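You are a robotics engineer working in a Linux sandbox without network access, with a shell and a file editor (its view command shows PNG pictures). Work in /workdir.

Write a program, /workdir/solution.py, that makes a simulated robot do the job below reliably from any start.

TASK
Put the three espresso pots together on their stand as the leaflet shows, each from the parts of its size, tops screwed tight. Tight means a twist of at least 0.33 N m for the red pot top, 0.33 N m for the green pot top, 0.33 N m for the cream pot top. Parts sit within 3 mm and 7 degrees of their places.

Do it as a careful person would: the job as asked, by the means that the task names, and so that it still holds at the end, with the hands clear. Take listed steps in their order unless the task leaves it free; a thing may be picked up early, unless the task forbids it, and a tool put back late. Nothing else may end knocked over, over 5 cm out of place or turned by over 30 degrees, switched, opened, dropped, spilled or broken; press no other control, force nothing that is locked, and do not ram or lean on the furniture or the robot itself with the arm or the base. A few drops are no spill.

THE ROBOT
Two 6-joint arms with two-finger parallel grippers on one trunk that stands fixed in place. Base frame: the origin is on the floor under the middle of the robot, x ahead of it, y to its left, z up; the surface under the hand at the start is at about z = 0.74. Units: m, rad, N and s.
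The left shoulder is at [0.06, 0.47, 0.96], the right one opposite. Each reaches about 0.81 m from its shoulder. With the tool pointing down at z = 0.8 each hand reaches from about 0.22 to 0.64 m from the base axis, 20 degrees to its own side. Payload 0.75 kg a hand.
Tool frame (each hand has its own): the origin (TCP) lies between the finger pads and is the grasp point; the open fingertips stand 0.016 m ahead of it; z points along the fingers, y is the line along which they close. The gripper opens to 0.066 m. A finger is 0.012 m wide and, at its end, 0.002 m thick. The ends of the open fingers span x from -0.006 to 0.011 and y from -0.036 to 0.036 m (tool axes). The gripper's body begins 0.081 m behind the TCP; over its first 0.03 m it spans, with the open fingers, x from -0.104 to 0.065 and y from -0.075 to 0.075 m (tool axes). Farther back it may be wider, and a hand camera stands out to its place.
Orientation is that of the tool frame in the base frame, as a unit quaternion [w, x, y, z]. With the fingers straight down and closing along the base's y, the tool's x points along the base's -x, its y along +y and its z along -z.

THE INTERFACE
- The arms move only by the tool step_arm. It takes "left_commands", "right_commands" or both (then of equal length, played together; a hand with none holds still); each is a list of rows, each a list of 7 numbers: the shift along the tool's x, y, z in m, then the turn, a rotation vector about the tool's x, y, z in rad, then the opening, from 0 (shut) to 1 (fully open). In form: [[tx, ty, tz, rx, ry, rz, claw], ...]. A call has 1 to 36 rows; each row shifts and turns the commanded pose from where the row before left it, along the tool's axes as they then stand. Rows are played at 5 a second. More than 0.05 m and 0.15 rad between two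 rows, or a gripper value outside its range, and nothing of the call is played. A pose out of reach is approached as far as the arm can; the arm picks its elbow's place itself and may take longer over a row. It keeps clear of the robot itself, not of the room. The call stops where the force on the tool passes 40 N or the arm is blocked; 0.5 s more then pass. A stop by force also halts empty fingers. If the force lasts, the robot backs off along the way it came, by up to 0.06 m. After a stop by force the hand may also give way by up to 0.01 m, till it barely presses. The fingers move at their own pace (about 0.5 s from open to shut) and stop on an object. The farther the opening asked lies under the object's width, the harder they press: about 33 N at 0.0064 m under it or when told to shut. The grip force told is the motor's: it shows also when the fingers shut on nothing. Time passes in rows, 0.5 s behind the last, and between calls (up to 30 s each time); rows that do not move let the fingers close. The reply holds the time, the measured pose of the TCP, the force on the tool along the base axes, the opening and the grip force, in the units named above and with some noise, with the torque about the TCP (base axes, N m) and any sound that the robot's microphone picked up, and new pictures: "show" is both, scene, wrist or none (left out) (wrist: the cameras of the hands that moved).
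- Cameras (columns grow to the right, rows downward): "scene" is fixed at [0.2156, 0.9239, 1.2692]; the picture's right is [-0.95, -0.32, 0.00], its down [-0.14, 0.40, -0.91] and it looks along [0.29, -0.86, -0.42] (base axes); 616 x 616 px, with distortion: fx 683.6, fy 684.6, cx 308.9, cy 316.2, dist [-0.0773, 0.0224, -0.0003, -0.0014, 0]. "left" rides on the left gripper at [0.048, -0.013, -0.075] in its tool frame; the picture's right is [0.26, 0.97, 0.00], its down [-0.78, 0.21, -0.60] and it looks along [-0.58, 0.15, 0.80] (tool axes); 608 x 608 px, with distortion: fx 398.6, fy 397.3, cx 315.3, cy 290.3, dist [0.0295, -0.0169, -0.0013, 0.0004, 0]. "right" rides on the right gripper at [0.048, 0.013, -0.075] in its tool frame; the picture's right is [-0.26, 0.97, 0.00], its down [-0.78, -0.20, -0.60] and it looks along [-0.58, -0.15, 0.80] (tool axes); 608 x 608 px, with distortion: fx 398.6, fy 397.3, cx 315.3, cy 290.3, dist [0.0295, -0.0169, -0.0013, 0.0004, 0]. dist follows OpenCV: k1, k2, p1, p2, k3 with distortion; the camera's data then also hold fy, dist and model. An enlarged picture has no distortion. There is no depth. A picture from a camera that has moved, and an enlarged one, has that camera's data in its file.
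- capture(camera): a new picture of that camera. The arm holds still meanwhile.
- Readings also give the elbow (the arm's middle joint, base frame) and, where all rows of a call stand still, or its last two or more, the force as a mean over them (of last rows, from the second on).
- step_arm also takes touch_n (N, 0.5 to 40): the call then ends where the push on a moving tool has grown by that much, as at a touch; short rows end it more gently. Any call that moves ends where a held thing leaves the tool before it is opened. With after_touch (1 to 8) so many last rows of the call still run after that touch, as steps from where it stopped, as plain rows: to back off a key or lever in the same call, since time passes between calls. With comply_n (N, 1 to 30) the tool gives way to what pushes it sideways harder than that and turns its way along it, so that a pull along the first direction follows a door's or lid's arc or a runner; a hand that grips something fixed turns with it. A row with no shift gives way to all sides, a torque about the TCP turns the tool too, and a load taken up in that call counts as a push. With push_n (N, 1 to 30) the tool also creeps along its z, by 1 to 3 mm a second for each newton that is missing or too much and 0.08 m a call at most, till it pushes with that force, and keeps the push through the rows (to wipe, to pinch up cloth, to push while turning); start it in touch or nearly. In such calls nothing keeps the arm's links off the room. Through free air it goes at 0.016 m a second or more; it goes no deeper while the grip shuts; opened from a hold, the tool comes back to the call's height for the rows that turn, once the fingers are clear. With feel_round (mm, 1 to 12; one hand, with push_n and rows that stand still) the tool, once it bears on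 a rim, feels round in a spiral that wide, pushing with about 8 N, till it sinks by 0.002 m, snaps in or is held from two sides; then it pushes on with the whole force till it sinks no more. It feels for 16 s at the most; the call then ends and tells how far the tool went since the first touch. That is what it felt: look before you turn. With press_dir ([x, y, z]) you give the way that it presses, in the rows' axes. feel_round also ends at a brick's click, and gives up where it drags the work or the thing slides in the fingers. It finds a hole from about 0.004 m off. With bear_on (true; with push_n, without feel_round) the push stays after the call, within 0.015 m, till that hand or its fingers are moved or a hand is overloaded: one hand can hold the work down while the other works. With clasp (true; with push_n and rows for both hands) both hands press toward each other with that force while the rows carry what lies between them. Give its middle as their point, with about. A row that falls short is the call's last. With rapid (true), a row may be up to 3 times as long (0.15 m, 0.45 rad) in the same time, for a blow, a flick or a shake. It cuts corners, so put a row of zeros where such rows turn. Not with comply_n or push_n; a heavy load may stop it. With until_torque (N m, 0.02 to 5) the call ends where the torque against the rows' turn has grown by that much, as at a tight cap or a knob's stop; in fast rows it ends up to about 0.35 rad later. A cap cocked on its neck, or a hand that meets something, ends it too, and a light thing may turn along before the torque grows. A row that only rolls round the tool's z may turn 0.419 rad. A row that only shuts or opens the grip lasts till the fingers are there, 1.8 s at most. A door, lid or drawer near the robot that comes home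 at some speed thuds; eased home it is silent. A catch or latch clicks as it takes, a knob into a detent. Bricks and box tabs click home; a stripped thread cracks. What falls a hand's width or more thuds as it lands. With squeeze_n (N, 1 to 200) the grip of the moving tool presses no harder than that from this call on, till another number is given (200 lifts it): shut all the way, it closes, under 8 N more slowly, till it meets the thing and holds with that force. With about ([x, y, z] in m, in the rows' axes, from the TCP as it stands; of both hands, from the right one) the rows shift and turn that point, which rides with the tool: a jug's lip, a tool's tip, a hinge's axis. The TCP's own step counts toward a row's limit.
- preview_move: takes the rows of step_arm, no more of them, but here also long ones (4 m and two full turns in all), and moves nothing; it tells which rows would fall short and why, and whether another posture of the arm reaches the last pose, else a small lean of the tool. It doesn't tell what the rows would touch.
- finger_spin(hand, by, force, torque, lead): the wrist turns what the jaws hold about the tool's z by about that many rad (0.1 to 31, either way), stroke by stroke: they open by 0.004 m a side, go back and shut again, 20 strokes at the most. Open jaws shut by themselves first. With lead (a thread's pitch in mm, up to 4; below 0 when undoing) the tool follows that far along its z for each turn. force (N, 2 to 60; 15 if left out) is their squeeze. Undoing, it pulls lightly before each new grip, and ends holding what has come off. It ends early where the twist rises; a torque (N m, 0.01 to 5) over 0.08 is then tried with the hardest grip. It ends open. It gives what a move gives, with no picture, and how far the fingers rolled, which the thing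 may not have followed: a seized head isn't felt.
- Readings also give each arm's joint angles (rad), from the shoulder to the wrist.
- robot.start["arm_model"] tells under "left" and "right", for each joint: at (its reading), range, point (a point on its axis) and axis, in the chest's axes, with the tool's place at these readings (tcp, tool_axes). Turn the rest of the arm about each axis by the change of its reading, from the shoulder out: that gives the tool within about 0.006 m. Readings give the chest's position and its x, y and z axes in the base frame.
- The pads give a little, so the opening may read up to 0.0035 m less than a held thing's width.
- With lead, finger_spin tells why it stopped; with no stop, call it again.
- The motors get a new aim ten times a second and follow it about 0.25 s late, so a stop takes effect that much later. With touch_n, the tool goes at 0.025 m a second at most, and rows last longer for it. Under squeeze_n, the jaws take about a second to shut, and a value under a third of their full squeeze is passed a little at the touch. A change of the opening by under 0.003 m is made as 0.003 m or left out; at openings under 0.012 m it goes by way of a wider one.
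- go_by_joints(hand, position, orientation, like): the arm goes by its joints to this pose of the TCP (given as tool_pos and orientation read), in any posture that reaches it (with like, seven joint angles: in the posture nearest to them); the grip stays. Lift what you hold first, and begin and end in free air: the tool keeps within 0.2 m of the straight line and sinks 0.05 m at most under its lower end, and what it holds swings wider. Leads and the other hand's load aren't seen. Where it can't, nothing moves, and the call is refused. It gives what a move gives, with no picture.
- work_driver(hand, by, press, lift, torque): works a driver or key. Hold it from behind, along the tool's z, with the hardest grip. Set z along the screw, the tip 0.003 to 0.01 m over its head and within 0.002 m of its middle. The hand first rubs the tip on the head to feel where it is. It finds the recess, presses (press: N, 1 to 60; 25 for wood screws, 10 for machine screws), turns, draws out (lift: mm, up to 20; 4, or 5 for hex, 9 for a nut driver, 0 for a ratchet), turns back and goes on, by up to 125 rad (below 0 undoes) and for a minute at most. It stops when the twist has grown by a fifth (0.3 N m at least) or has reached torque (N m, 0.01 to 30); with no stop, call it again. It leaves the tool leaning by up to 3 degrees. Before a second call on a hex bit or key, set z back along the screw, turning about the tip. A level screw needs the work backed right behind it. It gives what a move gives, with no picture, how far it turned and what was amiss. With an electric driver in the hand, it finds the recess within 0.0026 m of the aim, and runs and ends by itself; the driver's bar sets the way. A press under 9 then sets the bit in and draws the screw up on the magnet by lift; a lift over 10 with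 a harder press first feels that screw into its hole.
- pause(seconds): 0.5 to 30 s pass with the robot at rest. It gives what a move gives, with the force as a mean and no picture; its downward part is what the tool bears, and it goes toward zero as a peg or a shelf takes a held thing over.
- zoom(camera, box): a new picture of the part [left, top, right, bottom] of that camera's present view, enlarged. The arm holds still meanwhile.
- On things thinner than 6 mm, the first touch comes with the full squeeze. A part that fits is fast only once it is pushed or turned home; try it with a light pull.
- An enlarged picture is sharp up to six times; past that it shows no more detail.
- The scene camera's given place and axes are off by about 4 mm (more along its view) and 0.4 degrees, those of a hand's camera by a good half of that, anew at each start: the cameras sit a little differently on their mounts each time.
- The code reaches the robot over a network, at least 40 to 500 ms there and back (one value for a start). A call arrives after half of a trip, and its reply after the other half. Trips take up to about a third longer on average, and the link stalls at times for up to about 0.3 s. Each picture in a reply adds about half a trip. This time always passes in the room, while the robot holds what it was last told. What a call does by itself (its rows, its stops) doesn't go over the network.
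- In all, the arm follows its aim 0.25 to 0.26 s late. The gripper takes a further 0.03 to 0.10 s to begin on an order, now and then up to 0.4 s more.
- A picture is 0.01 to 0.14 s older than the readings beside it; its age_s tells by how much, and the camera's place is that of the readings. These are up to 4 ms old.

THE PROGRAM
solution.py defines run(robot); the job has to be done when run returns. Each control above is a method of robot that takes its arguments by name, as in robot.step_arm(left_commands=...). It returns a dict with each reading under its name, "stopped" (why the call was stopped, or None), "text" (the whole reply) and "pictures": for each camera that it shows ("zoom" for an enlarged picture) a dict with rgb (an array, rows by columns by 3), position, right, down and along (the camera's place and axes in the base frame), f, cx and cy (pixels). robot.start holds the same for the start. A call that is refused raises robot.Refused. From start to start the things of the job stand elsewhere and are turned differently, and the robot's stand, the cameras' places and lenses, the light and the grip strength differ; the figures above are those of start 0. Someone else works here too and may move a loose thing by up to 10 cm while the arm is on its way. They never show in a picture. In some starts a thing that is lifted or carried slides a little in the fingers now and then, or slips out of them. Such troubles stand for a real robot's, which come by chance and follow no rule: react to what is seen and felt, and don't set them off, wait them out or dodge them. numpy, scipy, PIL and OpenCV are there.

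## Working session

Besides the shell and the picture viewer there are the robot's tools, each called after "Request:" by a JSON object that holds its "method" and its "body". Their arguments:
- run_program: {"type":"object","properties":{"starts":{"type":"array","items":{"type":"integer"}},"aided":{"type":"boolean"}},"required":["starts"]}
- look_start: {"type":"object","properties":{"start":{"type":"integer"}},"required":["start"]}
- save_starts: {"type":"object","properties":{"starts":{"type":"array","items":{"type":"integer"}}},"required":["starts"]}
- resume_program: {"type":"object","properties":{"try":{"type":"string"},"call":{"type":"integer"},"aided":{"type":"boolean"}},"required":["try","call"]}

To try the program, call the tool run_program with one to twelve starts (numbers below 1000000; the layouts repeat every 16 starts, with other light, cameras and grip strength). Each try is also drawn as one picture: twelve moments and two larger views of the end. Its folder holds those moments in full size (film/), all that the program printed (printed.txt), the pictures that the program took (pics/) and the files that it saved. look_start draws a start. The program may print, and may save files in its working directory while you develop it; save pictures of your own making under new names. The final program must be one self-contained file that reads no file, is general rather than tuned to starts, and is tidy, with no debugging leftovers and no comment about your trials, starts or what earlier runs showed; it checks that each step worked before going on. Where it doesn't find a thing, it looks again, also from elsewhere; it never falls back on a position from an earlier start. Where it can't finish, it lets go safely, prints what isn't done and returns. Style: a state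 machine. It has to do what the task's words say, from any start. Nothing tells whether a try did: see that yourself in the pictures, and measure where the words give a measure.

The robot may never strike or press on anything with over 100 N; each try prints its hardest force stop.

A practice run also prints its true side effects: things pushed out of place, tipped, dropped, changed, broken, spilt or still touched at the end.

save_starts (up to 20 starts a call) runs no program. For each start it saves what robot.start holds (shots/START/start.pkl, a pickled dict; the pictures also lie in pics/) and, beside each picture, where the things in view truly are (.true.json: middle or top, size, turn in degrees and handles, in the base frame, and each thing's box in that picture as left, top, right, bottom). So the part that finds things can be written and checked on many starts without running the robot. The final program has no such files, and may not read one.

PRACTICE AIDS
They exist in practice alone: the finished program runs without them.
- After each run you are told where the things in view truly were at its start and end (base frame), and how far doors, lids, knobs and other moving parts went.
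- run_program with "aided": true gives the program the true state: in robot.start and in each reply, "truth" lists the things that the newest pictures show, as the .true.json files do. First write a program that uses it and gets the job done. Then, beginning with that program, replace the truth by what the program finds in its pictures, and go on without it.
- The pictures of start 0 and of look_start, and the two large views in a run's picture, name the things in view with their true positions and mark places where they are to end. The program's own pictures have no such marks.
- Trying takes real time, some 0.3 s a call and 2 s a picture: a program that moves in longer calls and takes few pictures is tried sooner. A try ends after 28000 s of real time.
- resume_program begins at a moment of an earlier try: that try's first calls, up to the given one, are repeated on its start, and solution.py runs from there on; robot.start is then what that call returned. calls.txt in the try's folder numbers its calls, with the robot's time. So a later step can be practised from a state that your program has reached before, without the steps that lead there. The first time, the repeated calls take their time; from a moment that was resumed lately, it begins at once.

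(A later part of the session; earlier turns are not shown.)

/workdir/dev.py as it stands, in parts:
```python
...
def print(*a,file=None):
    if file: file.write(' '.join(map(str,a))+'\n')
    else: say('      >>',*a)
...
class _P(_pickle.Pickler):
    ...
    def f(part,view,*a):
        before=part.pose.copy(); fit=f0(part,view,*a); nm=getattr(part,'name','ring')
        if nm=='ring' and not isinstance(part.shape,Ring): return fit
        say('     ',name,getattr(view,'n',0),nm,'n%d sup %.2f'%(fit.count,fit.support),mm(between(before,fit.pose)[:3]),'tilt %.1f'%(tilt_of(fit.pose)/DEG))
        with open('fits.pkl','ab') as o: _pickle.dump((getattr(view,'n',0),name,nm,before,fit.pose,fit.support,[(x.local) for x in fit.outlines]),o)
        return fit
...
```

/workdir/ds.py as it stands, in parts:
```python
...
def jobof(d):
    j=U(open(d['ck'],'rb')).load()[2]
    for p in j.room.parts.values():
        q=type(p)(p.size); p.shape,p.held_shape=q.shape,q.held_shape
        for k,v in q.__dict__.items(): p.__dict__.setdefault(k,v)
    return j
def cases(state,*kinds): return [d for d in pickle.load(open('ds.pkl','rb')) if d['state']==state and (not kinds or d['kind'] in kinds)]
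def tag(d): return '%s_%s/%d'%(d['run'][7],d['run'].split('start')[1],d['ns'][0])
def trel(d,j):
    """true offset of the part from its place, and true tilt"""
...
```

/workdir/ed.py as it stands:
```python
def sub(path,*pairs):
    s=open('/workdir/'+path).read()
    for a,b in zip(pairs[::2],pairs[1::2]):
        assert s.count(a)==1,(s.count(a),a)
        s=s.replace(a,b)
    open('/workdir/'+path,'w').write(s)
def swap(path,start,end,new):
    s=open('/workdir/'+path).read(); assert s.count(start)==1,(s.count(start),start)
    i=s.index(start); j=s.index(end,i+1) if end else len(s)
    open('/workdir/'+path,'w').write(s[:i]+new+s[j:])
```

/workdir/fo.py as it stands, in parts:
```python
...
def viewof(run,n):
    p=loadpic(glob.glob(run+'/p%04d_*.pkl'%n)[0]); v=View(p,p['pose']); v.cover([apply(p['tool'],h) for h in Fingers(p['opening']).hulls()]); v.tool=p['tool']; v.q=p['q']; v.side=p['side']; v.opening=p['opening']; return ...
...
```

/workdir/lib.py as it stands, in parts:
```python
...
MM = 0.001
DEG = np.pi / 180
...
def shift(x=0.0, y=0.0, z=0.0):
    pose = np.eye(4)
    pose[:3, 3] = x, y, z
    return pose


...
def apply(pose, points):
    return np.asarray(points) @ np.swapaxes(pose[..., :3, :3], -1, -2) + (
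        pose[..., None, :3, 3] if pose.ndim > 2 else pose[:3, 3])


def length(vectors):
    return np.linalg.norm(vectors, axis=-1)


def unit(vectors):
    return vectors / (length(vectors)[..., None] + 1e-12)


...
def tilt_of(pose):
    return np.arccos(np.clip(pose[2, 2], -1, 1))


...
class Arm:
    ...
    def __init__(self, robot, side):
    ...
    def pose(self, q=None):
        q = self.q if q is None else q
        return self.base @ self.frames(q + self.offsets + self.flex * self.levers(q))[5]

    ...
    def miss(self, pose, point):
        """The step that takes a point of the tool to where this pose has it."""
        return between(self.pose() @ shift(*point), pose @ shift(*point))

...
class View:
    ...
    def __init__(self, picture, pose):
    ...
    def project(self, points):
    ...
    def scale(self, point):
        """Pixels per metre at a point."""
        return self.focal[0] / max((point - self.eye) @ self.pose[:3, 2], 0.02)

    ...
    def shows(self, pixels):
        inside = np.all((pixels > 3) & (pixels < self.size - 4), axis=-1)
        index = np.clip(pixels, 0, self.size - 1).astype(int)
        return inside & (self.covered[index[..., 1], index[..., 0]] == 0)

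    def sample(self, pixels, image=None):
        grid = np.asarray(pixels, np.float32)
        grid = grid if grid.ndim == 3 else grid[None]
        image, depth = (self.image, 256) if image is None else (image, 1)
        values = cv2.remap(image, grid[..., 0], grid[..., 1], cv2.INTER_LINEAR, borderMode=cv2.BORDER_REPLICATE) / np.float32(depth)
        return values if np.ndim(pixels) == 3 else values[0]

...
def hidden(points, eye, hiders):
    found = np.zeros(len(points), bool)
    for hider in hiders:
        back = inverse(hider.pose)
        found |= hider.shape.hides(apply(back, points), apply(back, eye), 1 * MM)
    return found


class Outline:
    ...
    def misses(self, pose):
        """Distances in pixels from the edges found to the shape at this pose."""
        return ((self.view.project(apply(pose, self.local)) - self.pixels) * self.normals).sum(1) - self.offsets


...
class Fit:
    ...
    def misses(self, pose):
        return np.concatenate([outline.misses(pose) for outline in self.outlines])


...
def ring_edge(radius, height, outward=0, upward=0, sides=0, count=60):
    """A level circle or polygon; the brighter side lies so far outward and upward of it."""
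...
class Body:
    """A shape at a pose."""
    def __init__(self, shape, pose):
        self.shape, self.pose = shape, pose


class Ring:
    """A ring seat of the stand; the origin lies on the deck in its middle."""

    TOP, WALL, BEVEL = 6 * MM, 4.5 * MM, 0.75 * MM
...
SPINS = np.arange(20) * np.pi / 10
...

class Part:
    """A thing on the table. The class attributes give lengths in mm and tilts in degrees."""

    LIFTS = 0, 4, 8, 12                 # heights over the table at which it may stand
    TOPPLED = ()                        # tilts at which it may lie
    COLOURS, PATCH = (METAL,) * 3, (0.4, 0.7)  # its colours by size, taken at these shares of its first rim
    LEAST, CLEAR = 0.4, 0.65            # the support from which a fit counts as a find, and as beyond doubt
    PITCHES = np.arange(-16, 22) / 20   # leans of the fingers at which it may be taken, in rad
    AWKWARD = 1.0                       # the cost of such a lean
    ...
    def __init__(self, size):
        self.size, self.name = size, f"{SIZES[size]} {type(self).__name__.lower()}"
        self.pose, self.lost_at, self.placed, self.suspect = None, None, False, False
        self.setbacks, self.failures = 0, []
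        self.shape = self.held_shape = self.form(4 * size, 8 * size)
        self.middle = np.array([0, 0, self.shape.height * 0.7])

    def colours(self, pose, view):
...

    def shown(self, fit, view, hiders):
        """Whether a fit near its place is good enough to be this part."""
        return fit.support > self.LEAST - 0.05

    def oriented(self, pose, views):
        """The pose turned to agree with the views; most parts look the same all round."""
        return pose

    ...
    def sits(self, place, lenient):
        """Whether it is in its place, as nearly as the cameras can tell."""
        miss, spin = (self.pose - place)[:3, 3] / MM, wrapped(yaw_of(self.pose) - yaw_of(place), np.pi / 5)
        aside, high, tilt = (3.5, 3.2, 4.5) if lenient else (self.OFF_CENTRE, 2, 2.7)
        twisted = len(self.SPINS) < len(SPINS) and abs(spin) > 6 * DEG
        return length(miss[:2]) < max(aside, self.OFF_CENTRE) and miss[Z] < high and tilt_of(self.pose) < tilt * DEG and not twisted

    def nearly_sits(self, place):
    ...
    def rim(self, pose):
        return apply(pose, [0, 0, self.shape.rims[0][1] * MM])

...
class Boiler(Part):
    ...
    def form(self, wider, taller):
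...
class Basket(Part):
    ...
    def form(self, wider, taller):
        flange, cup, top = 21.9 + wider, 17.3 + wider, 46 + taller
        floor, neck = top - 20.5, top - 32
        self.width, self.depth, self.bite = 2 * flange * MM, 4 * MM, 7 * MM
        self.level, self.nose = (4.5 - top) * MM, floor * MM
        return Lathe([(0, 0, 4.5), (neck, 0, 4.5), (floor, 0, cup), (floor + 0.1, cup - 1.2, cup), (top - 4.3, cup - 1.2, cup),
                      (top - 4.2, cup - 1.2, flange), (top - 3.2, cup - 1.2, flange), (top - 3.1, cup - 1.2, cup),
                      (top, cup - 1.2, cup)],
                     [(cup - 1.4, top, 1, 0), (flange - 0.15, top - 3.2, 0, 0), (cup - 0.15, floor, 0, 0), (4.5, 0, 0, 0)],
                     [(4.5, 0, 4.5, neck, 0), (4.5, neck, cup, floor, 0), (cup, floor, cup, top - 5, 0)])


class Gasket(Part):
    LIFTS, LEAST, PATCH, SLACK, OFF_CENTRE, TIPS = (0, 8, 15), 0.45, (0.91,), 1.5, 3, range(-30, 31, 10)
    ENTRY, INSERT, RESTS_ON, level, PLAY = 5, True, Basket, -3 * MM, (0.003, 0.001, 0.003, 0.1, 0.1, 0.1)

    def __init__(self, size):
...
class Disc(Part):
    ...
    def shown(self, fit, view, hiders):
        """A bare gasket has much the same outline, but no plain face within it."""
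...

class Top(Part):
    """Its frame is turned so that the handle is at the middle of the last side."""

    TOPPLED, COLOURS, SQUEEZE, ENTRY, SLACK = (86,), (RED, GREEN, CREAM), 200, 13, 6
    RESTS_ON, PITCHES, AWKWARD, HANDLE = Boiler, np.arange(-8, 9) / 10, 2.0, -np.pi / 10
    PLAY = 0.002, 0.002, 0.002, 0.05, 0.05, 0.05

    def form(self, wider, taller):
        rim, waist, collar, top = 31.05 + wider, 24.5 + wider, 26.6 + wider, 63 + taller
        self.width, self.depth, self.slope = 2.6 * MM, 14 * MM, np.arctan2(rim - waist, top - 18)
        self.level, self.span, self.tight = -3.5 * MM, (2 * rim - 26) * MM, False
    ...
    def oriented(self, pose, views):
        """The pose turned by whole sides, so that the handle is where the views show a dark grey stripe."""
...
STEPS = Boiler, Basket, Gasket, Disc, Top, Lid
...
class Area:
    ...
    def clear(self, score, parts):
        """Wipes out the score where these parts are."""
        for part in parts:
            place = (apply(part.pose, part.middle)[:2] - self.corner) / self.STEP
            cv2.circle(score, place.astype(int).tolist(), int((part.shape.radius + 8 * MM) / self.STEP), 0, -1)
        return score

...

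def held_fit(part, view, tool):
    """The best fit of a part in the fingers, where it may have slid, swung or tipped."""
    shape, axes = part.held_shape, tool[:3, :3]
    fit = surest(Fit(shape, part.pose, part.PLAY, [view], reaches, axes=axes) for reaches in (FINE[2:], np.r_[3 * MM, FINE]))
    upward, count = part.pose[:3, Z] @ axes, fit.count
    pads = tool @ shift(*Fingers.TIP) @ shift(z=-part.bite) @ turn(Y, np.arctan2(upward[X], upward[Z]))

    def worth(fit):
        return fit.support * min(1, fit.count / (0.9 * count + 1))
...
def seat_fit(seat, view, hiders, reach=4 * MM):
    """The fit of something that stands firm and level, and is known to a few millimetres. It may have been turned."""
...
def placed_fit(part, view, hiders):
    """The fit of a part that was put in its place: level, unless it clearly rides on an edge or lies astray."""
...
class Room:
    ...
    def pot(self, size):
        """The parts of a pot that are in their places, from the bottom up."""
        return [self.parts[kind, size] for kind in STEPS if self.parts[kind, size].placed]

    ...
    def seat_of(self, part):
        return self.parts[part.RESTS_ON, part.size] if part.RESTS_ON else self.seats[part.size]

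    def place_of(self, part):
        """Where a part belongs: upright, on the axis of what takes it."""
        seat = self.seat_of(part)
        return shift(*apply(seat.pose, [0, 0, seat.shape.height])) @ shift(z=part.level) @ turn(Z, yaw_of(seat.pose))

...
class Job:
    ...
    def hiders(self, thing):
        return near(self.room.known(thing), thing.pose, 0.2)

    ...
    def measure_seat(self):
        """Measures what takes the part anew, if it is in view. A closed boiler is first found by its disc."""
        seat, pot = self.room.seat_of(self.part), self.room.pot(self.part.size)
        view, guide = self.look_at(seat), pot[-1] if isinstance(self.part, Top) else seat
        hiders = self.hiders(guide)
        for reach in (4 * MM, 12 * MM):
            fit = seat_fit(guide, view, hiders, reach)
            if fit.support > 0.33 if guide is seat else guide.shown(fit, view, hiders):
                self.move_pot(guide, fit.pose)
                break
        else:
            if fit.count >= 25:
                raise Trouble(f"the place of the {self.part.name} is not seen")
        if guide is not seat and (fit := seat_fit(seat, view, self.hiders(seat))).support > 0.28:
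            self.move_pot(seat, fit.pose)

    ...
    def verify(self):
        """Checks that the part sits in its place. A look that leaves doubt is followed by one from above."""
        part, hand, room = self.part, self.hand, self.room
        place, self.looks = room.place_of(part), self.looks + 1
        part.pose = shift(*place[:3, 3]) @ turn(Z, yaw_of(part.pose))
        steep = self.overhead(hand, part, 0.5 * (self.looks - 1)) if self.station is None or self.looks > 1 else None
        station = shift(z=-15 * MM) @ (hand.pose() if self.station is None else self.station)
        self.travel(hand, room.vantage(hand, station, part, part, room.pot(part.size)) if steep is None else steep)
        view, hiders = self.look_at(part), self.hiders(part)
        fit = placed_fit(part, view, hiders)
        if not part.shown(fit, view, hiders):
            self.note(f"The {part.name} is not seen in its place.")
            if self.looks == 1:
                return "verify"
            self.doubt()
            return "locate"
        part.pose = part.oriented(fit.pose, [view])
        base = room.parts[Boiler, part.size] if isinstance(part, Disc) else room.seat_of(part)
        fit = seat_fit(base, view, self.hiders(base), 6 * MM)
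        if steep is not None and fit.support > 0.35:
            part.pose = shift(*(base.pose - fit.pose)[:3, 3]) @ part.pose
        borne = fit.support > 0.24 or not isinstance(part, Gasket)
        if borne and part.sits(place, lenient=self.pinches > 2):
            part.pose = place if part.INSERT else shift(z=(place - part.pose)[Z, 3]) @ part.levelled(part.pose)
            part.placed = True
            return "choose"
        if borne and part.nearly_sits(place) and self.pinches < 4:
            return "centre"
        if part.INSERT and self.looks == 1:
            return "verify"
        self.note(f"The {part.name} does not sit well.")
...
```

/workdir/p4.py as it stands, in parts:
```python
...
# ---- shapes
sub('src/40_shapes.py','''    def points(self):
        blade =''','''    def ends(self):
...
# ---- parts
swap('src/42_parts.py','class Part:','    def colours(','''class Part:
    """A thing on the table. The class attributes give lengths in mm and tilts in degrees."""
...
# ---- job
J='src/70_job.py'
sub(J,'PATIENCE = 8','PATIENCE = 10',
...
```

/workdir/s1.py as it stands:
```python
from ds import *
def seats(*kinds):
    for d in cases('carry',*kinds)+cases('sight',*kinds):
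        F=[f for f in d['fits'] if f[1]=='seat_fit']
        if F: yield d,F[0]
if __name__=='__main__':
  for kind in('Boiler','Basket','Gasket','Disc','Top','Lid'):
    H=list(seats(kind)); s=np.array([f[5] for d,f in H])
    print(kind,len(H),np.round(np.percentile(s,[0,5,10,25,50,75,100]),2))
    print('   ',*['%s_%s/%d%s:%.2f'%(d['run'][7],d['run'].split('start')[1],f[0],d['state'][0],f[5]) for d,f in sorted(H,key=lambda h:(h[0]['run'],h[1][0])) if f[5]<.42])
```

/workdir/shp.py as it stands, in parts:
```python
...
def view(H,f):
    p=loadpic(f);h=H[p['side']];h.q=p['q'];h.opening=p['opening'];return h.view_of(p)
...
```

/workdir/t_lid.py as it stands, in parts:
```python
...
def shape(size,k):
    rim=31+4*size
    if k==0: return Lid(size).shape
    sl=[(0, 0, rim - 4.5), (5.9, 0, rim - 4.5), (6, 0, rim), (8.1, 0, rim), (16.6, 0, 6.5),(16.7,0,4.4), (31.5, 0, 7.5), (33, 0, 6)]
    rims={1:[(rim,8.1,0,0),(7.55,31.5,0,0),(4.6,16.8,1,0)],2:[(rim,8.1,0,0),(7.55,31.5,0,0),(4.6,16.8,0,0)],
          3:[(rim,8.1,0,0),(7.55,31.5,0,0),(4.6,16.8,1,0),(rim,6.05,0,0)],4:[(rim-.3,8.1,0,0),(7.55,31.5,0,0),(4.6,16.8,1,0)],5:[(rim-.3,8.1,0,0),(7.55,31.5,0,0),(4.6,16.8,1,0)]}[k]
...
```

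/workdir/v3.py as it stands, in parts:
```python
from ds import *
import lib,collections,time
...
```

View /workdir/v/b.png

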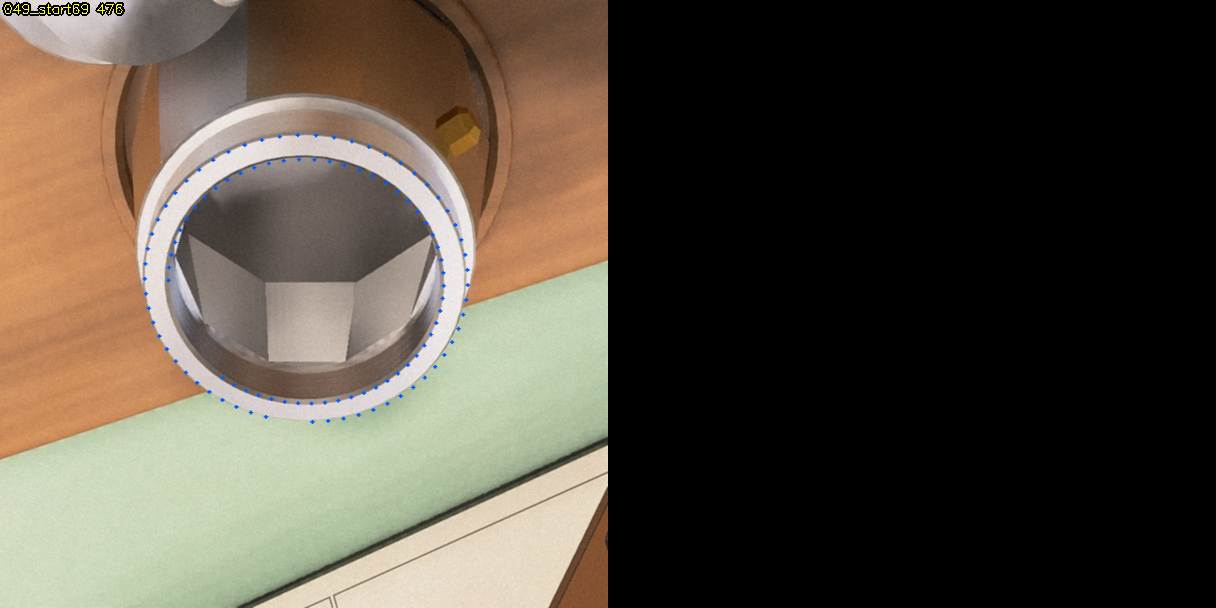

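View /workdir/v/a.png

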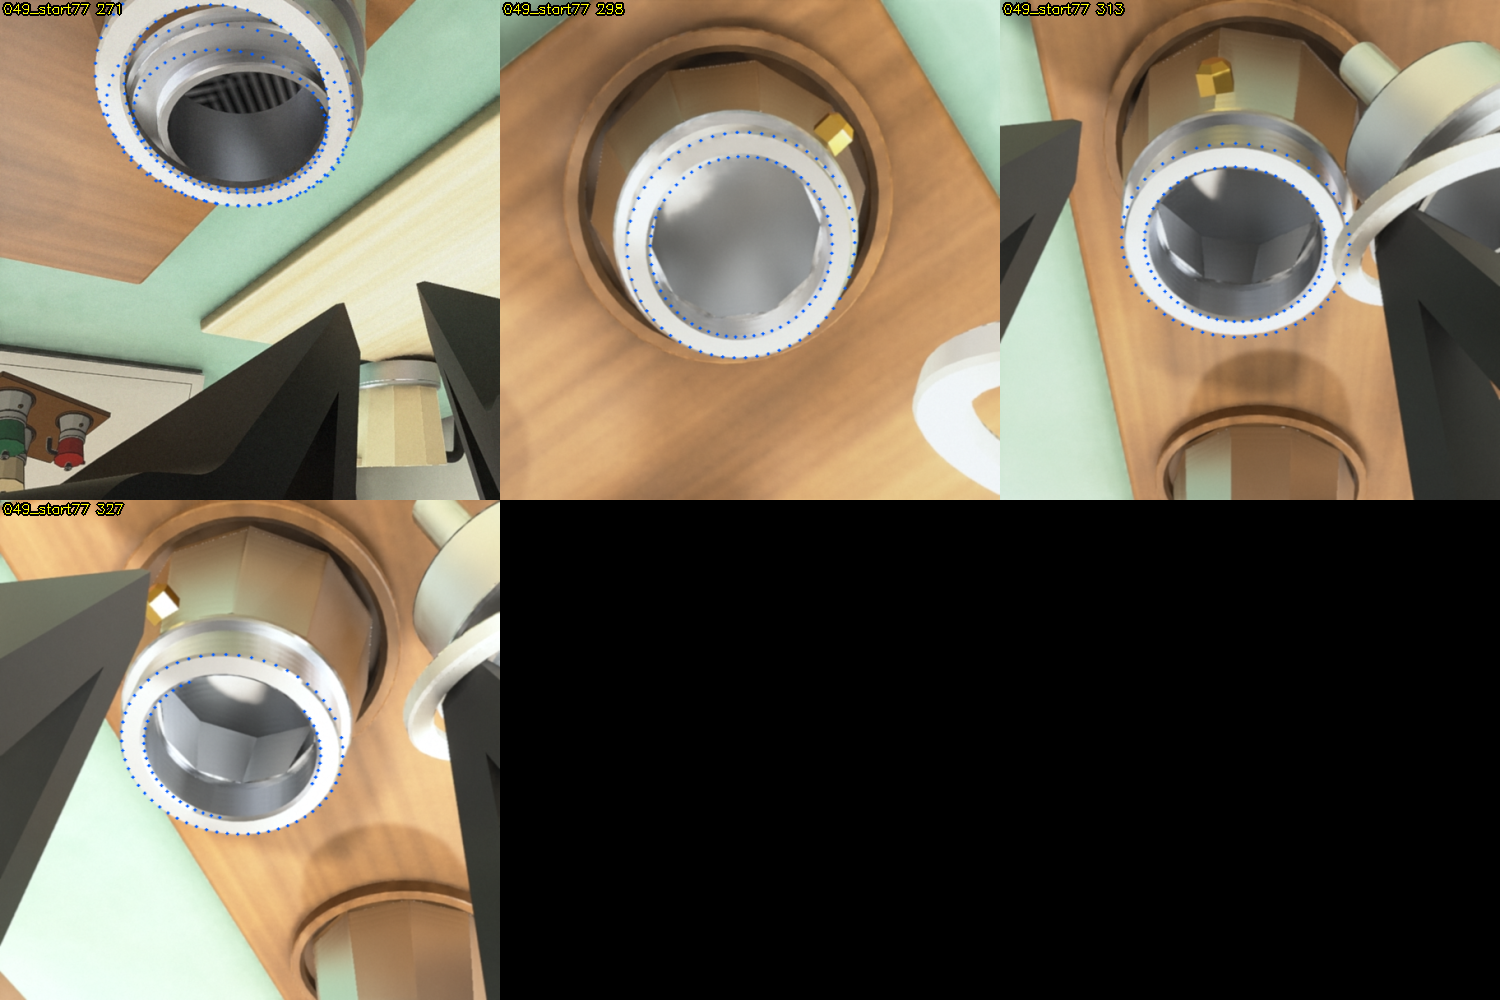

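```bash
cd /workdir; cat > v4.py <<'E'
from ds import *
out=[]
for kind in ('Gasket','Boiler'):
  for d in cases('verify',kind):
    j=jobof(d); e,t=trel(d,j); room=j.room; size=j.part.size
    if e is None: continue
    if kind=='Boiler':
        if t>1: continue
        j.part.pose=room.place_of(j.part); j.part.placed=True
    b=room.parts[Basket,size]; p=room.parts[Gasket,size]; b.pose=room.place_of(b); p.pose=room.place_of(p)
    v=viewof(d['run'],d['ns'][0]); H=j.hiders(p); f=placed_fit(p,v,H)
    if not p.shown(f,v,H): continue
    p.pose=f.pose; s=seat_fit(b,v,j.hiders(b),6*MM)
    o=s.outlines[0]; top=o.local[:,Z]>b.shape.height-MM
    hit=(np.clip(o.strengths/5,0,1)*np.exp(-.5*(s.misses(s.pose)/(1.6*max(.5,max(1.5,.5*MM*v.scale(b.pose[:3,3]))/5)))**2))
    el=np.arcsin(unit(v.eye-p.pose[:3,3])[2])/DEG
    bare=kind=='Boiler' or tag(d) in('9_69/476','9_77/298','9_77/313','9_77/327')
    out.append((bare,s.support,hit[top].mean() if top.any() else -1,top.sum(),s.count,el,f.support,tag(d)))
for bare in(False,True):
    L=sorted([o for o in out if o[0]==bare],key=lambda o:o[1],reverse=bare); print(bare,len(L))
    for o in L[:22]: print('  %.2f rim %.2f n%d/%d el %.0f gasket %.2f %s'%o[1:])
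E
python3 v4.py
```

```text
False 86
  0.24 rim 0.26 n54/60 el 53 gasket 0.65 3_34/337
  0.28 rim 0.33 n60/60 el 62 gasket 0.79 3_0/348
  0.29 rim 0.34 n60/60 el 69 gasket 0.68 3_36/444
  0.31 rim 0.23 n60/77 el 48 gasket 0.78 3_34/353
  0.33 rim 0.36 n60/64 el 58 gasket 0.76 3_0/329
  0.34 rim 0.42 n44/44 el 58 gasket 0.70 3_34/324
  0.38 rim 0.44 n60/60 el 53 gasket 0.79 9_77/349
  0.38 rim 0.44 n52/58 el 48 gasket 0.62 3_38/475
  0.39 rim 0.49 n40/45 el 63 gasket 0.79 3_34/291
  0.40 rim 0.46 n60/86 el 41 gasket 0.49 3_38/404
  0.43 rim 0.39 n60/84 el 30 gasket 0.65 9_75/427
  0.43 rim 0.50 n60/60 el 68 gasket 0.79 9_78/281
  0.43 rim 0.52 n60/115 el 40 gasket 0.57 9_77/271
  0.44 rim 0.52 n60/84 el 48 gasket 0.63 3_35/503
  0.46 rim 0.37 n60/85 el 39 gasket 0.59 3_35/461
  0.48 rim 0.56 n60/60 el 54 gasket 0.78 3_36/460
  0.50 rim 0.54 n60/71 el 51 gasket 0.71 3_33/319
  0.51 rim 0.47 n60/80 el 33 gasket 0.62 3_34/384
  0.53 rim 0.64 n33/51 el 49 gasket 0.56 8_51/449
  0.54 rim 0.63 n60/60 el 54 gasket 0.69 3_33/367
  0.55 rim 0.65 n60/60 el 56 gasket 0.74 3_34/299
  0.55 rim 0.65 n60/60 el 56 gasket 0.61 9_69/390
True 80
  0.37 rim 0.65 n60/104 el 26 gasket 0.53 9_71/221
  0.37 rim 0.36 n60/73 el 34 gasket 0.68 8_51/141
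  0.36 rim 0.62 n60/106 el 27 gasket 0.56 3_39/248
  0.35 rim 0.60 n60/102 el 25 gasket 0.54 8_57/229
  0.35 rim 0.11 n30/71 el 44 gasket 0.53 3_42/104
  0.34 rim 0.28 n60/73 el 34 gasket 0.80 8_51/111
  0.34 rim 0.59 n60/108 el 24 gasket 0.56 3_0/166
  0.34 rim 0.26 n60/76 el 50 gasket 0.69 9_71/103
  0.33 rim 0.43 n60/88 el 29 gasket 0.58 9_74/145
  0.32 rim 0.27 n60/72 el 35 gasket 0.66 9_77/147
  0.32 rim 0.36 n60/120 el 61 gasket 0.54 9_69/476
  0.32 rim 0.28 n60/100 el 23 gasket 0.66 9_78/173
  0.31 rim 0.54 n60/101 el 27 gasket 0.53 9_73/165
  0.30 rim 0.52 n60/99 el 27 gasket 0.54 3_38/248
  0.30 rim 0.35 n60/60 el 43 gasket 0.53 3_37/134
  0.30 rim 0.30 n60/109 el 60 gasket 0.74 3_35/170
  0.30 rim 0.31 n60/110 el 46 gasket 0.72 9_68/175
  0.29 rim 0.21 n60/101 el 21 gasket 0.60 9_68/107
  0.29 rim 0.33 n60/60 el 53 gasket 0.68 3_39/167
  0.28 rim 0.38 n60/79 el 40 gasket 0.58 3_40/233
  0.28 rim 0.21 n60/77 el 43 gasket 0.55 3_42/145
  0.28 rim 0.36 n60/72 el 36 gasket 0.52 9_75/184
```

```bash
cd /workdir; python3 fo.py 043_start34 337 353 324 043_start0 348 329 043_start36 444 049_start77 349 049_start75 427; python3 s3.py Gasket Gasket Basket 2>&1 | cut -c1-400
```

```text
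Gasket 117 sup [0.13 0.26 0.37 0.69 0.77 0.79 0.8 ] rough [0.183 0.275 0.361 0.574 0.785 0.884 0.953]
    ['3_38/495c 0.13 n120', '3_0/384c 0.24 n107', '3_35/580c 0.25 n95', '9_74/377c 0.27 n116', '3_37/380c 0.28 n120', '9_73/568c 0.29 n94', '8_57/498c 0.29 n120', '3_38/568c 0.30 n106']
Basket 120 sup [0.1  0.14 0.18 0.23 0.28 0.33 0.37] rough [0.129 0.142 0.252 0.535 0.763 0.828 0.886]
    ['9_72/244v 0.37 n120', '9_74/222v 0.34 n120', '9_74/258c 0.34 n120', '9_79/246c 0.33 n120', '8_51/436c 0.31 n120', '3_41/290v 0.31 n120', '9_74/201v 0.30 n120', '9_74/298c 0.29 n120']
```

View /workdir/v/a.png

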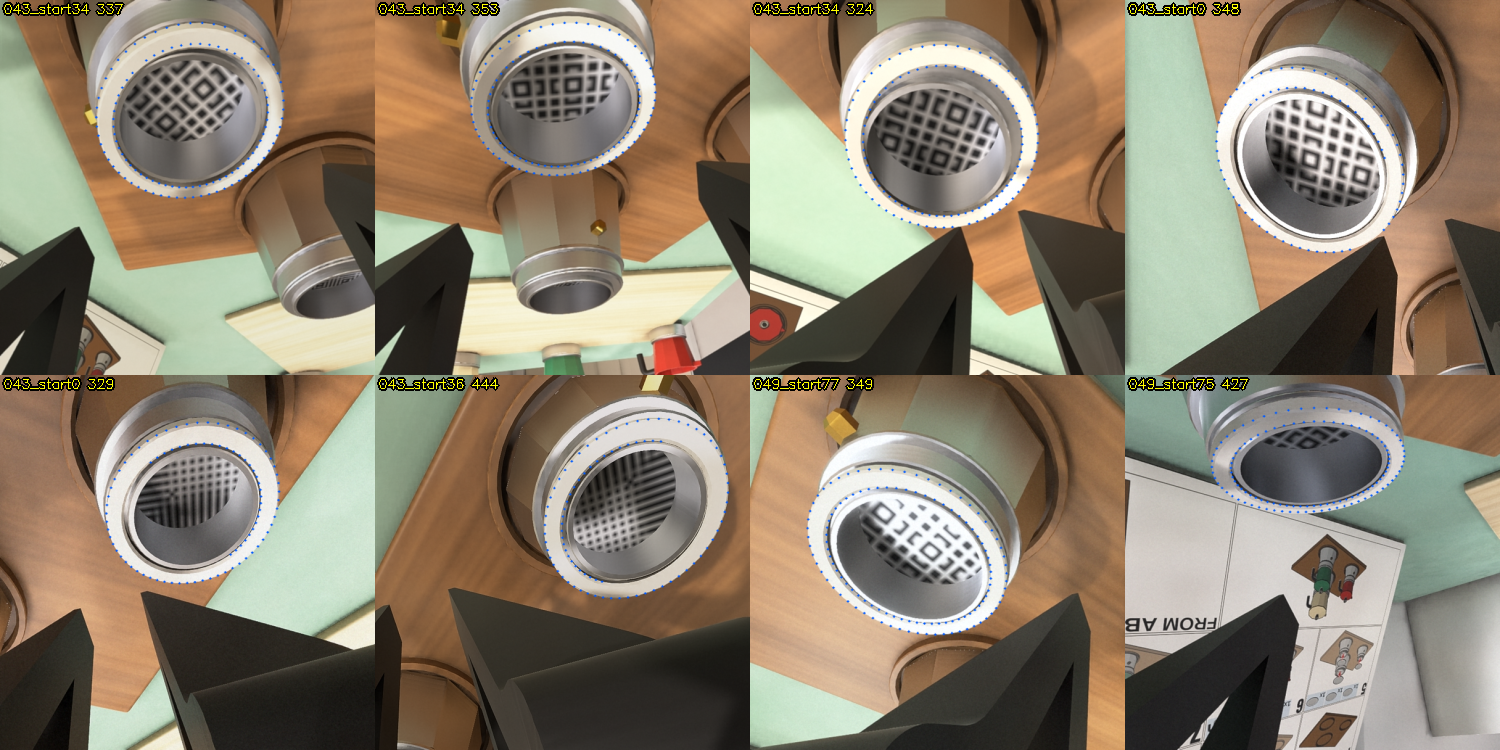

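```bash
cd /workdir; cat > v4.py <<'E'
from ds import *
out=[]
for kind in ('Gasket','Boiler'):
  for d in cases('verify',kind):
    j=jobof(d); e,t=trel(d,j); room=j.room; size=j.part.size
    if e is None: continue
    if kind=='Boiler':
        if t>1: continue
        j.part.pose=room.place_of(j.part); j.part.placed=True
    b=room.parts[Basket,size]; p=room.parts[Gasket,size]; b.pose=room.place_of(b); p.pose=room.place_of(p)
    v=viewof(d['run'],d['ns'][0]); H=j.hiders(p); f=placed_fit(p,v,H)
    if not p.shown(f,v,H): continue
    p.pose=f.pose; H=j.hiders(b)+[b]
    R=b.shape.rims[0][0]*MM
    face=apply(b.pose,np.vstack([ring_edge(R*s,b.nose+1.5*MM,count=48)[:,:3] for s in np.linspace(.1,.85,14)]))
    px=v.project(face); clear=(v.shows(px)&~hidden(face,v.eye,H)).reshape(14,48)
    steps=np.abs(np.diff(np.log(v.sample(px).mean(1)+10).reshape(14,48),axis=0)[clear[1:]&clear[:-1]])
    el=np.arcsin(unit(v.eye-p.pose[:3,3])[2])/DEG
    bare=kind=='Boiler' or tag(d) in('9_69/476','9_77/298','9_77/313','9_77/327')
    out.append((bare,*(np.percentile(steps,[50,70,85]) if len(steps) else [-1]*3),len(steps),el,tag(d)))
for bare in(False,True):
    L=sorted([o for o in out if o[0]==bare],key=lambda o:o[1],reverse=bare); print(bare,len(L))
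    for o in L[:16]: print('  %.3f %.3f %.3f n%d el %.0f %s'%o[1:])
E
python3 v4.py
```

```text
False 86
  -1.000 -1.000 -1.000 n0 el 31 3_33/291
  -1.000 -1.000 -1.000 n0 el 25 9_69/364
  -1.000 -1.000 -1.000 n0 el 26 9_70/338
  -1.000 -1.000 -1.000 n0 el 27 9_70/395
  0.027 0.145 0.304 n532 el 65 9_72/295
  0.035 0.143 0.276 n453 el 58 9_72/303
  0.102 0.308 0.529 n470 el 53 9_77/349
  0.128 0.221 0.264 n20 el 34 9_69/351
  0.130 0.210 0.269 n72 el 39 8_51/316
  0.145 0.262 0.405 n112 el 41 3_38/404
  0.155 0.271 0.389 n460 el 58 9_73/337
  0.175 0.286 0.443 n432 el 56 3_34/299
  0.180 0.308 0.417 n505 el 63 3_34/291
  0.180 0.311 0.469 n380 el 54 9_68/324
  0.181 0.338 0.469 n504 el 61 3_41/773
  0.182 0.320 0.491 n496 el 61 9_79/269
True 80
  0.042 0.065 0.288 n85 el 44 3_42/104
  0.039 0.060 0.088 n526 el 53 3_33/169
  0.035 0.048 0.138 n251 el 48 9_79/103
  0.031 0.049 0.065 n566 el 59 9_79/178
  0.031 0.047 0.067 n509 el 57 3_33/135
  0.030 0.042 0.060 n463 el 59 3_37/105
  0.030 0.054 0.095 n415 el 49 3_36/156
  0.028 0.044 0.076 n357 el 53 3_39/167
  0.028 0.047 0.067 n424 el 57 3_33/105
  0.028 0.041 0.063 n345 el 52 3_39/110
  0.027 0.042 0.060 n386 el 55 9_77/108
  0.027 0.044 0.061 n470 el 60 9_69/106
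  0.027 0.034 0.054 n313 el 51 9_73/103
  0.025 0.036 0.049 n189 el 45 9_76/107
  0.024 0.032 0.043 n163 el 44 9_74/116
  0.023 0.036 0.049 n344 el 52 3_41/112
```

```bash
cd /workdir; python3 - <<'E'
from ed import *
sub('src/40_shapes.py','''        self.shape, self.pose = shape, pose
''','''        self.shape, self.pose = shape, pose

    def genuine(self, pose, view, hiders):
        """Whether what has its outline at this pose also has its surface."""
        return True
''')
P='src/42_parts.py'
sub(P,'class Part:','class Part(Body):',
'''        self.pose, self.lost_at, self.placed, self.suspect = None, None, False, False
        self.setbacks, self.failures = 0, []
        self.shape = self.held_shape = self.form(4 * size, 8 * size)
        self.middle = np.array([0, 0, self.shape.height * 0.7])
''','''        super().__init__(self.form(4 * size, 8 * size), None)
        self.held_shape, self.middle = self.shape, np.array([0, 0, self.shape.height * 0.7])
        self.placed, self.suspect, self.lost_at = False, False, None
        self.setbacks, self.failures = 0, []
''')
swap(P,'''    def shown(self, fit, view, hiders):
        """Whether a fit''','    def oriented(','''    def grain(self, pose, height, view, hiders):
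        """The steps in brightness between neighbouring points that the view shows of a level face in its first rim."""
        face = apply(pose, np.vstack([ring_edge(self.shape.rims[0][0] * MM * share, height, count=48)[:, :3]
                                      for share in np.linspace(0.1, 0.85, 14)]))
        pixels = view.project(face)
        clear = (view.shows(pixels) & ~hidden(face, view.eye, hiders)).reshape(14, 48)
        brightness = np.log(view.sample(pixels).mean(1) + 10).reshape(14, 48)
        return np.abs(np.diff(brightness, axis=0))[clear[1:] & clear[:-1]]

''')
swap(P,'''    def shown(self, fit, view, hiders):
        """A bare''','''

class Top(''','''    def genuine(self, pose, view, hiders):
        """A bare gasket has much the same outline, but no plain face within it."""
        grain = self.grain(pose, self.shape.height, view, hiders)
        return len(grain) > 0 and np.percentile(grain, 85) < 0.07
''')
sub(P,'''(cup, floor, cup, top - 5, 0)])
''','''(cup, floor, cup, top - 5, 0)])

    def genuine(self, pose, view, hiders):
        """An empty boiler has much the same rims, but no sieve within them."""
        grain = self.grain(pose, self.nose + 1.5 * MM, view, [*hiders, Body(self.shape, pose)])
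        return len(grain) < 40 or np.percentile(grain, 70) > 0.095
''',
'''        aside, high, tilt = (3.5, 3.2, 4.5) if lenient else (self.OFF_CENTRE, 2, 2.7)
        twisted = len(self.SPINS) < len(SPINS) and abs(spin) > 6 * DEG
        return length(miss[:2]) < max(aside, self.OFF_CENTRE) and miss[Z] < high and tilt_of(self.pose) < tilt * DEG and not twisted
''','''        tilt, twisted = tilt_of(self.pose) / DEG, len(self.SPINS) < len(SPINS) and abs(spin) > 6 * DEG
        down = miss[Z] < 3.2 and tilt < 4.5 if lenient else miss[Z] < 2 and tilt < 2.7
        flat = miss[Z] < 3.6 and tilt < 1.2 and not self.INSERT
        return length(miss[:2]) < self.OFF_CENTRE + 0.5 * lenient and (down or flat) and not twisted
''')
J='src/70_job.py'
sub(J,'''            if fit.support > 0.33 if guide is seat else guide.shown(fit, view, hiders):''','''            if fit.support > 0.33 and guide.genuine(fit.pose, view, hiders):''',
'''        if not part.shown(fit, view, hiders):''','''        if fit.support < part.LEAST - 0.05 or not part.genuine(fit.pose, view, hiders):''',
'''        fit = seat_fit(base, view, self.hiders(base), 6 * MM)
        if steep is not None and fit.support > 0.35:
            part.pose = shift(*(base.pose - fit.pose)[:3, 3]) @ part.pose
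        borne = fit.support > 0.24 or not isinstance(part, Gasket)
''','''        borne = base.genuine(base.pose, view, self.hiders(base))
        if steep is not None and (fit := seat_fit(base, view, self.hiders(base), 6 * MM)).support > 0.38:
            part.pose = shift(*(base.pose - fit.pose)[:3, 3]) @ part.pose
''')
E
./build.sh dev.py dry.py; cat > v5.py <<'E'
"""verify a part that is absent; measure_seat on real cases"""
from ds import *
import lib,collections
lib.print=lambda *a:None
if sys.argv[1]=='absent':
 for have,test in (('Boiler',Gasket),('Basket',Gasket),('Boiler',Basket),('Gasket',Disc),('Basket',Disc)):
  C=collections.Counter(); bad=[]
  for d in cases('verify',have):
    j=jobof(d); e,t=trel(d,j); room=j.room; size=j.part.size
    if e is None or t>2: continue
    for K in STEPS[:STEPS.index(test)+1]:
        q=room.parts[K,size]
        if not q.placed: q.pose=room.place_of(q); q.placed=K is not test
    j.part=p=room.parts[test,size]
    v=viewof(d['run'],d['ns'][0]); j.pinches=0; j.travel=lambda *a:None; j.look_at=lambda *a:v; room.vantage=lambda *a:None
    j.__dict__.setdefault('station',None); j.overhead=lambda *a:1; j.looks=0
    nxt=j.verify(); r='ok' if p.placed else nxt; C[r]+=1
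    if r in('ok','centre'): bad.append(tag(d)+r+'%.0f'%(np.arcsin(unit(v.eye-p.pose[:3,3])[2])/DEG))
  print(have,test.__name__,dict(C),bad,flush=True)
else:
 for kind in ('Boiler','Basket','Gasket','Disc','Top','Lid'):
  C=collections.Counter(); bad=[]
  for d in cases('carry',kind)+cases('sight',kind):
    F=[f for f in d['fits'] if f[1]=='seat_fit']
    j=jobof(d)
    if d['state']=='carry' and (not j.way.final or getattr(j,'sighted',None) or len(d['ns'])<2): continue
    room=j.room; p=j.part
    for q in room.pot(p.size)[2:]:
        if q.INSERT: q.pose=room.place_of(q)
    v=viewof(d['run'],d['ns'][-1]); j.look_at=lambda *a:v
    if d['state']=='carry':
        H=[f for f in d['fits'] if f[1]=='held_fit']; p.pose=H[-1][4] if H else v.tool@j.hand.load_pose
    seat=room.seat_of(p); before=seat.pose.copy()
    try: j.measure_seat(); r='kept' if (before==seat.pose).all() else 'ok'
    except Trouble: r='trouble'
    C[r]+=1
    if r!='ok': bad.append(tag(d)+r)
    elif F and F[-1][5]>.35 and length((F[-1][4]-seat.pose)[:2,3])>1.2*MM: bad.append(tag(d)+'moved%.1f'%(length((F[-1][4]-seat.pose)[:2,3])*1e3))
  print(kind,dict(C),bad,flush=True)
E
(timeout 570 python3 v5.py absent > /tmp/a.txt 2>&1 &  (python3 v5.py seat; python3 v3.py Gasket Basket Disc | grep -v "bad  centre") > /tmp/b.txt 2>&1; wait); cat /tmp/a.txt /tmp/b.txt
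```

```text
Boiler Gasket {'verify': 49, 'ok': 17, 'centre': 13} ['3_0/136ok19', '3_0/166ok23', '3_34/105centre23', '3_34/128centre29', '3_35/107centre36', '3_36/100centre21', '3_38/216centre25', '3_39/222ok29', '3_40/128centre29', '3_40/161ok24', '3_41/170centre28', '3_42/173ok25', '8_51/111ok33', '8_57/206ok28', '8_57/229centre25', '9_68/107ok20', '9_70/149centre31', '9_70/175ok25', '9_71/194ok26', '9_71/221centre26', '9_72/132centre27', '9_72/166centre25', '9_73/134ok29', '9_74/145ok28', '9_75/105centre25', '9_75/157ok19', '9_76/162ok25', '9_76/193ok24', '9_78/145ok18', '9_78/173ok21']
Basket Gasket {'verify': 27, 'ok': 29, 'centre': 5} ['3_33/233ok56', '3_35/335ok64', '3_35/364ok49', '3_38/279centre67', '3_38/369ok49', '3_41/290ok61', '3_42/264ok55', '3_42/294centre63', '8_51/195centre35', '8_51/216ok43', '8_57/319ok31', '9_68/242ok52', '9_68/269ok55', '9_68/294ok48', '9_69/281ok50', '9_70/220ok66', '9_70/269ok35', '9_71/280centre33', '9_72/218ok9', '9_72/244centre8', '9_72/272ok40', '9_73/218ok59', '9_74/201ok54', '9_74/222ok60', '9_74/249ok46', '9_76/256ok51', '9_76/282ok59', '9_76/310ok41', '9_77/225ok57', '9_78/195ok50', '9_78/214ok53', '9_79/198ok48', '9_79/218ok41', '9_79/238ok37']
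Boiler Basket {'verify': 59, 'centre': 17, 'ok': 3} ['3_0/136centre41', '3_0/166centre40', '3_34/128centre43', '3_35/107centre48', '3_38/192centre42', '3_40/128centre41', '3_40/161centre40', '3_41/170centre41', '3_42/173centre41', '8_51/111centre45', '9_68/107centre33', '9_70/149centre42', '9_70/175ok39', '9_72/132centre38', '9_73/134centre43', '9_74/145centre45', '9_74/181centre44', '9_76/162ok37', '9_78/112ok49', '9_78/173centre40']
Gasket Disc {'verify': 57} []
Basket Disc {'verify': 60, 'ok': 1} ['9_72/218ok9']
Boiler {'ok': 92} []
Basket {'ok': 74, 'trouble': 9, 'kept': 9} ['3_36/384trouble', '3_36/390trouble', '3_36/396trouble', '3_36/402trouble', '9_75/272kept', '9_75/278kept', '9_75/284kept', '9_75/290kept', '9_75/296kept', '9_75/302kept', '9_75/308kept', '9_75/314kept', '9_75/320kept', '9_75/344trouble', '9_75/350trouble', '9_75/356trouble', '9_75/362trouble', '9_75/374trouble']
Gasket {'ok': 59, 'trouble': 5} ['3_34/367moved1.4', '9_69/487trouble', '9_69/493trouble', '9_69/499trouble', '9_69/505trouble', '9_69/511trouble']
Disc {'ok': 60, 'trouble': 7} ['3_33/379moved2.0', '9_69/562trouble', '9_69/632trouble', '9_69/638trouble', '9_69/644trouble', '9_69/650trouble', '9_69/656trouble', '9_70/584moved1.4', '9_77/434trouble']
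Top {'kept': 19, 'ok': 72, 'trouble': 16} ['3_0/435kept', '3_0/465trouble', '3_0/471kept', '3_0/483kept', '3_33/756moved5.5', '3_35/1154kept', '3_35/1160kept', '3_35/1166kept', '3_35/1172kept', '3_35/1178kept', '3_35/1184kept', '3_35/1190kept', '3_35/1196kept', '3_35/1202kept', '3_38/1288kept', '3_38/1294kept', '3_38/1300kept', '3_38/1306kept', '3_38/1312kept', '3_38/1318kept', '3_38/1324kept', '3_41/846trouble', '3_41/852trouble', '3_41/858trouble', '3_41/864trouble', '3_41/870trouble', '3_41/876trouble', '3_41/882trouble', '3_41/888trouble', '3_41/894trouble', '9_72/845trouble', '9_74/643moved1.8', '9_76/634trouble', '9_76/680trouble', '9_76/686trouble', '9_76/852trouble', '9_76/858trouble']
Lid {'ok': 47} []
3_34/384 s2 steep T   1.4   1.2 t3   F  0.0   0.0 t0.0 bad  ok
3_37/370 s2 steep T   1.0   1.2 t2   F  0.0   0.0 t0.0 bad  ok
3_38/475 s2 steep T   2.2   1.2 t3   F  0.0   0.0 t0.0 bad  ok
8_51/316 s0       T   1.0   0.2 t0   F  3.7   0.5 t0.0 good centre
8_51/474 s2       T   4.5   6.2 t8   F  5.8   5.7 t9.6 bad  verify
9_68/362 s2       T   1.0   1.2 t2   F  0.0   0.0 t0.0 bad  ok
9_69/390 s1       T   1.4   1.2 t3   F  0.0   0.0 t0.0 bad  ok
9_69/400 s1       T   1.0   1.2 t3   F  0.0   0.0 t0.0 bad  ok
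9_69/476 s2 steep T  26.4 -52.8 t145 F  2.6  -3.6 t0.2 bad  verify
9_70/387 s1       T   7.1   1.2 t9   F  6.0   1.9 t7.5 bad  verify
9_70/395 s1       T   6.3   1.2 t10  F  7.9   1.4 t10.0 bad  verify
9_70/447 s2       T   0.0   1.2 t3   F  0.0   0.0 t0.0 bad  ok
9_72/303 s0       T   1.0   0.2 t0   F  1.6   2.2 t0.4 good centre
9_72/336 s1       T   0.0   0.2 t0   F  3.1   0.4 t0.0 good centre
9_73/400 s1       T   1.4   0.2 t0   F  6.1   1.5 t3.0 good centre
9_77/298 s0 steep T  17.7  -6.8 t56  F  1.8   0.4 t1.7 bad  verify
9_77/313 s0       T  12.1  -0.8 t29  F  3.3  -2.8 t9.6 bad  verify
9_77/327 s0       T  12.0  -0.8 t30  F  4.4  -4.4 t0.4 bad  verify
Gasket {(True, 'ok'): 51, (np.False_, 'centre'): 22, (np.False_, 'ok'): 7, (True, 'centre'): 4, (np.False_, 'verify'): 7} 31 s
3_35/301 s1 steep T   4.2  10.5 t19  F 11.6  12.8 t19.1 bad  choose
3_39/331 s1 steep T   4.2  10.5 t21  F  0.0   0.0 t0.0 bad  locate
3_39/495 s2 steep T   5.8  10.5 t19  F 14.7  13.5 t18.8 bad  choose
3_40/413 s2 steep T   5.0  10.5 t18  F 15.8  13.4 t18.8 bad  choose
3_41/316 s1 steep T   5.0  11.5 t23  F  0.0   0.0 t0.0 bad  locate
3_41/555 s2 steep T   5.7  10.5 t18  F 15.7  12.7 t18.5 bad  choose
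3_42/326 s2 steep T   5.1   9.5 t16  F 15.4  12.6 t18.5 bad  choose
9_69/248 s1       T   3.2   9.5 t16  F 13.3   0.9 t0.9 bad  verify
9_75/206 s0       T   3.2  10.5 t21  F 10.8  11.7 t20.8 bad  verify
9_75/231 s0       T   3.0  10.5 t22  F  0.0   0.0 t0.0 bad  verify
9_75/233 s0 steep T   3.0  10.5 t22  F 11.0  13.7 t19.8 bad  choose
9_76/215 s0       T   4.0  10.5 t23  F 11.2  12.9 t22.7 bad  verify
Basket {(True, 'ok'): 61, (np.False_, 'choose'): 6, (np.False_, 'locate'): 2, (np.False_, 'verify'): 4} 34 s
3_34/412 s0 steep T   1.0   0.4 t0   F  2.8   3.2 t2.2 good centre
3_35/616 s2 steep T   3.2   1.4 t2   F  0.0   0.0 t0.0 bad  ok
3_36/482 s0 steep T   1.0   0.4 t0   F  1.8   2.4 t4.3 good centre
3_42/550 s1 steep T   2.0   0.4 t0   F  1.0   1.6 t5.5 good centre
9_69/589 s1       T  65.3 -44.6 t44  F  0.0   0.0 t0.0 bad  verify
9_69/604 s1       T  65.8 -46.6 t38  F  0.0   0.0 t0.0 bad  verify
9_71/523 s0       T   2.0   0.4 t0   F  4.1   0.8 t0.0 good centre
9_71/657 s0       T   2.0   0.4 t0   F  2.2   3.0 t1.2 good centre
9_72/415 s1       T   0.0   0.4 t0   F  4.1   0.6 t0.0 good centre
9_72/492 s2       T   2.2   2.4 t180 F  0.0   0.0 t0.0 bad  verify
9_74/409 s1       T   1.0   0.4 t0   F  3.3   0.7 t0.0 good centre
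9_76/423 s1       T  43.3 -37.6 t68  F  0.0   0.0 t0.0 bad  verify
Disc {(np.False_, 'centre'): 19, (True, 'ok'): 46, (True, 'centre'): 7, (np.False_, 'ok'): 1, (np.False_, 'verify'): 4} 22 s
```

```bash
cd /workdir; cat > v6.py <<'E'
from ds import *
out=[]
for kind in ('Gasket','Basket'):
  for d in cases('verify',kind):
    j=jobof(d); e,t=trel(d,j); room=j.room; size=j.part.size
    if e is None or (kind=='Basket' and t>1) or (kind=='Gasket' and t>12): continue
    b=room.parts[Basket,size]; p=room.parts[Gasket,size]; b.pose=room.place_of(b); p.pose=place=room.place_of(p)
    v=viewof(d['run'],d['ns'][0]); H=j.hiders(p); f=placed_fit(p,v,H)
    if f.support<.4: continue
    R=p.shape.radius
    face=apply(f.pose,np.vstack([ring_edge(R-s*MM,3.4*MM,count=48)[:,:3] for s in (1.2,2.25,3.3)]))
    px=v.project(face); clear=v.shows(px)&~hidden(face,v.eye,H); c=v.sample(px)[clear]; L=np.log(c.mean(1)+10)
    med=np.median(c,0)+1
    own=b.pose.copy(); p.pose=None; sb=seat_fit(b,v,j.hiders(b),6*MM)
    el=np.arcsin(unit(v.eye-place[:3,3])[2])/DEG
    out.append((kind,f.support,(f.pose-place)[Z,3]*1e3,sb.support,np.median(c),np.ptp(np.percentile(L,[10,90])),np.log(med[0]/med[1]),np.log(med[2]/med[1]),el,tag(d)))
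for kind in ('Gasket','Basket'):
    L=[o for o in out if o[0]==kind]; print(kind,len(L)); print(np.round(np.percentile([o[1:9] for o in L],[0,2,10,50,90,98,100],axis=0),2))
    if kind=='Gasket': L=sorted(L,key=lambda o:o[1]-o[3])[:14]
    for o in L: print('  sup %.2f z %4.1f basket %.2f bright %.0f spread %.2f hue %.2f %.2f el %.0f %s'%o[1:])
E
python3 v6.py; python3 fo.py 043_start33 233 049_start68 242 049_start69 281 049_start73 218 049_start74 201 049_start78 214 049_start76 256 049_start79 218
```

```text
numpy/_core/fromnumeric.py:3860: RuntimeWarning: Mean of empty slice.
  return _methods._mean(a, axis=axis, dtype=dtype,
numpy/_core/_methods.py:136: RuntimeWarning: invalid value encountered in divide
  ret = um.true_divide(
numpy/_core/_methods.py:144: RuntimeWarning: invalid value encountered in divide
  ret = ret.dtype.type(ret / rcount)
Traceback (most recent call last):
  File "/workdir/v6.py", line 16, in <module>
    out.append((kind,f.support,(f.pose-place)[Z,3]*1e3,sb.support,np.median(c),np.ptp(np.percentile(L,[10,90])),np.log(med[0]/med[1]),np.log(med[2]/med[1]),el,tag(d)))
                                                                                      ~~~~~~~~~~~~~^^^^^^^^^^^
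IndexError: index -1 is out of bounds for axis 0 with size 0
```

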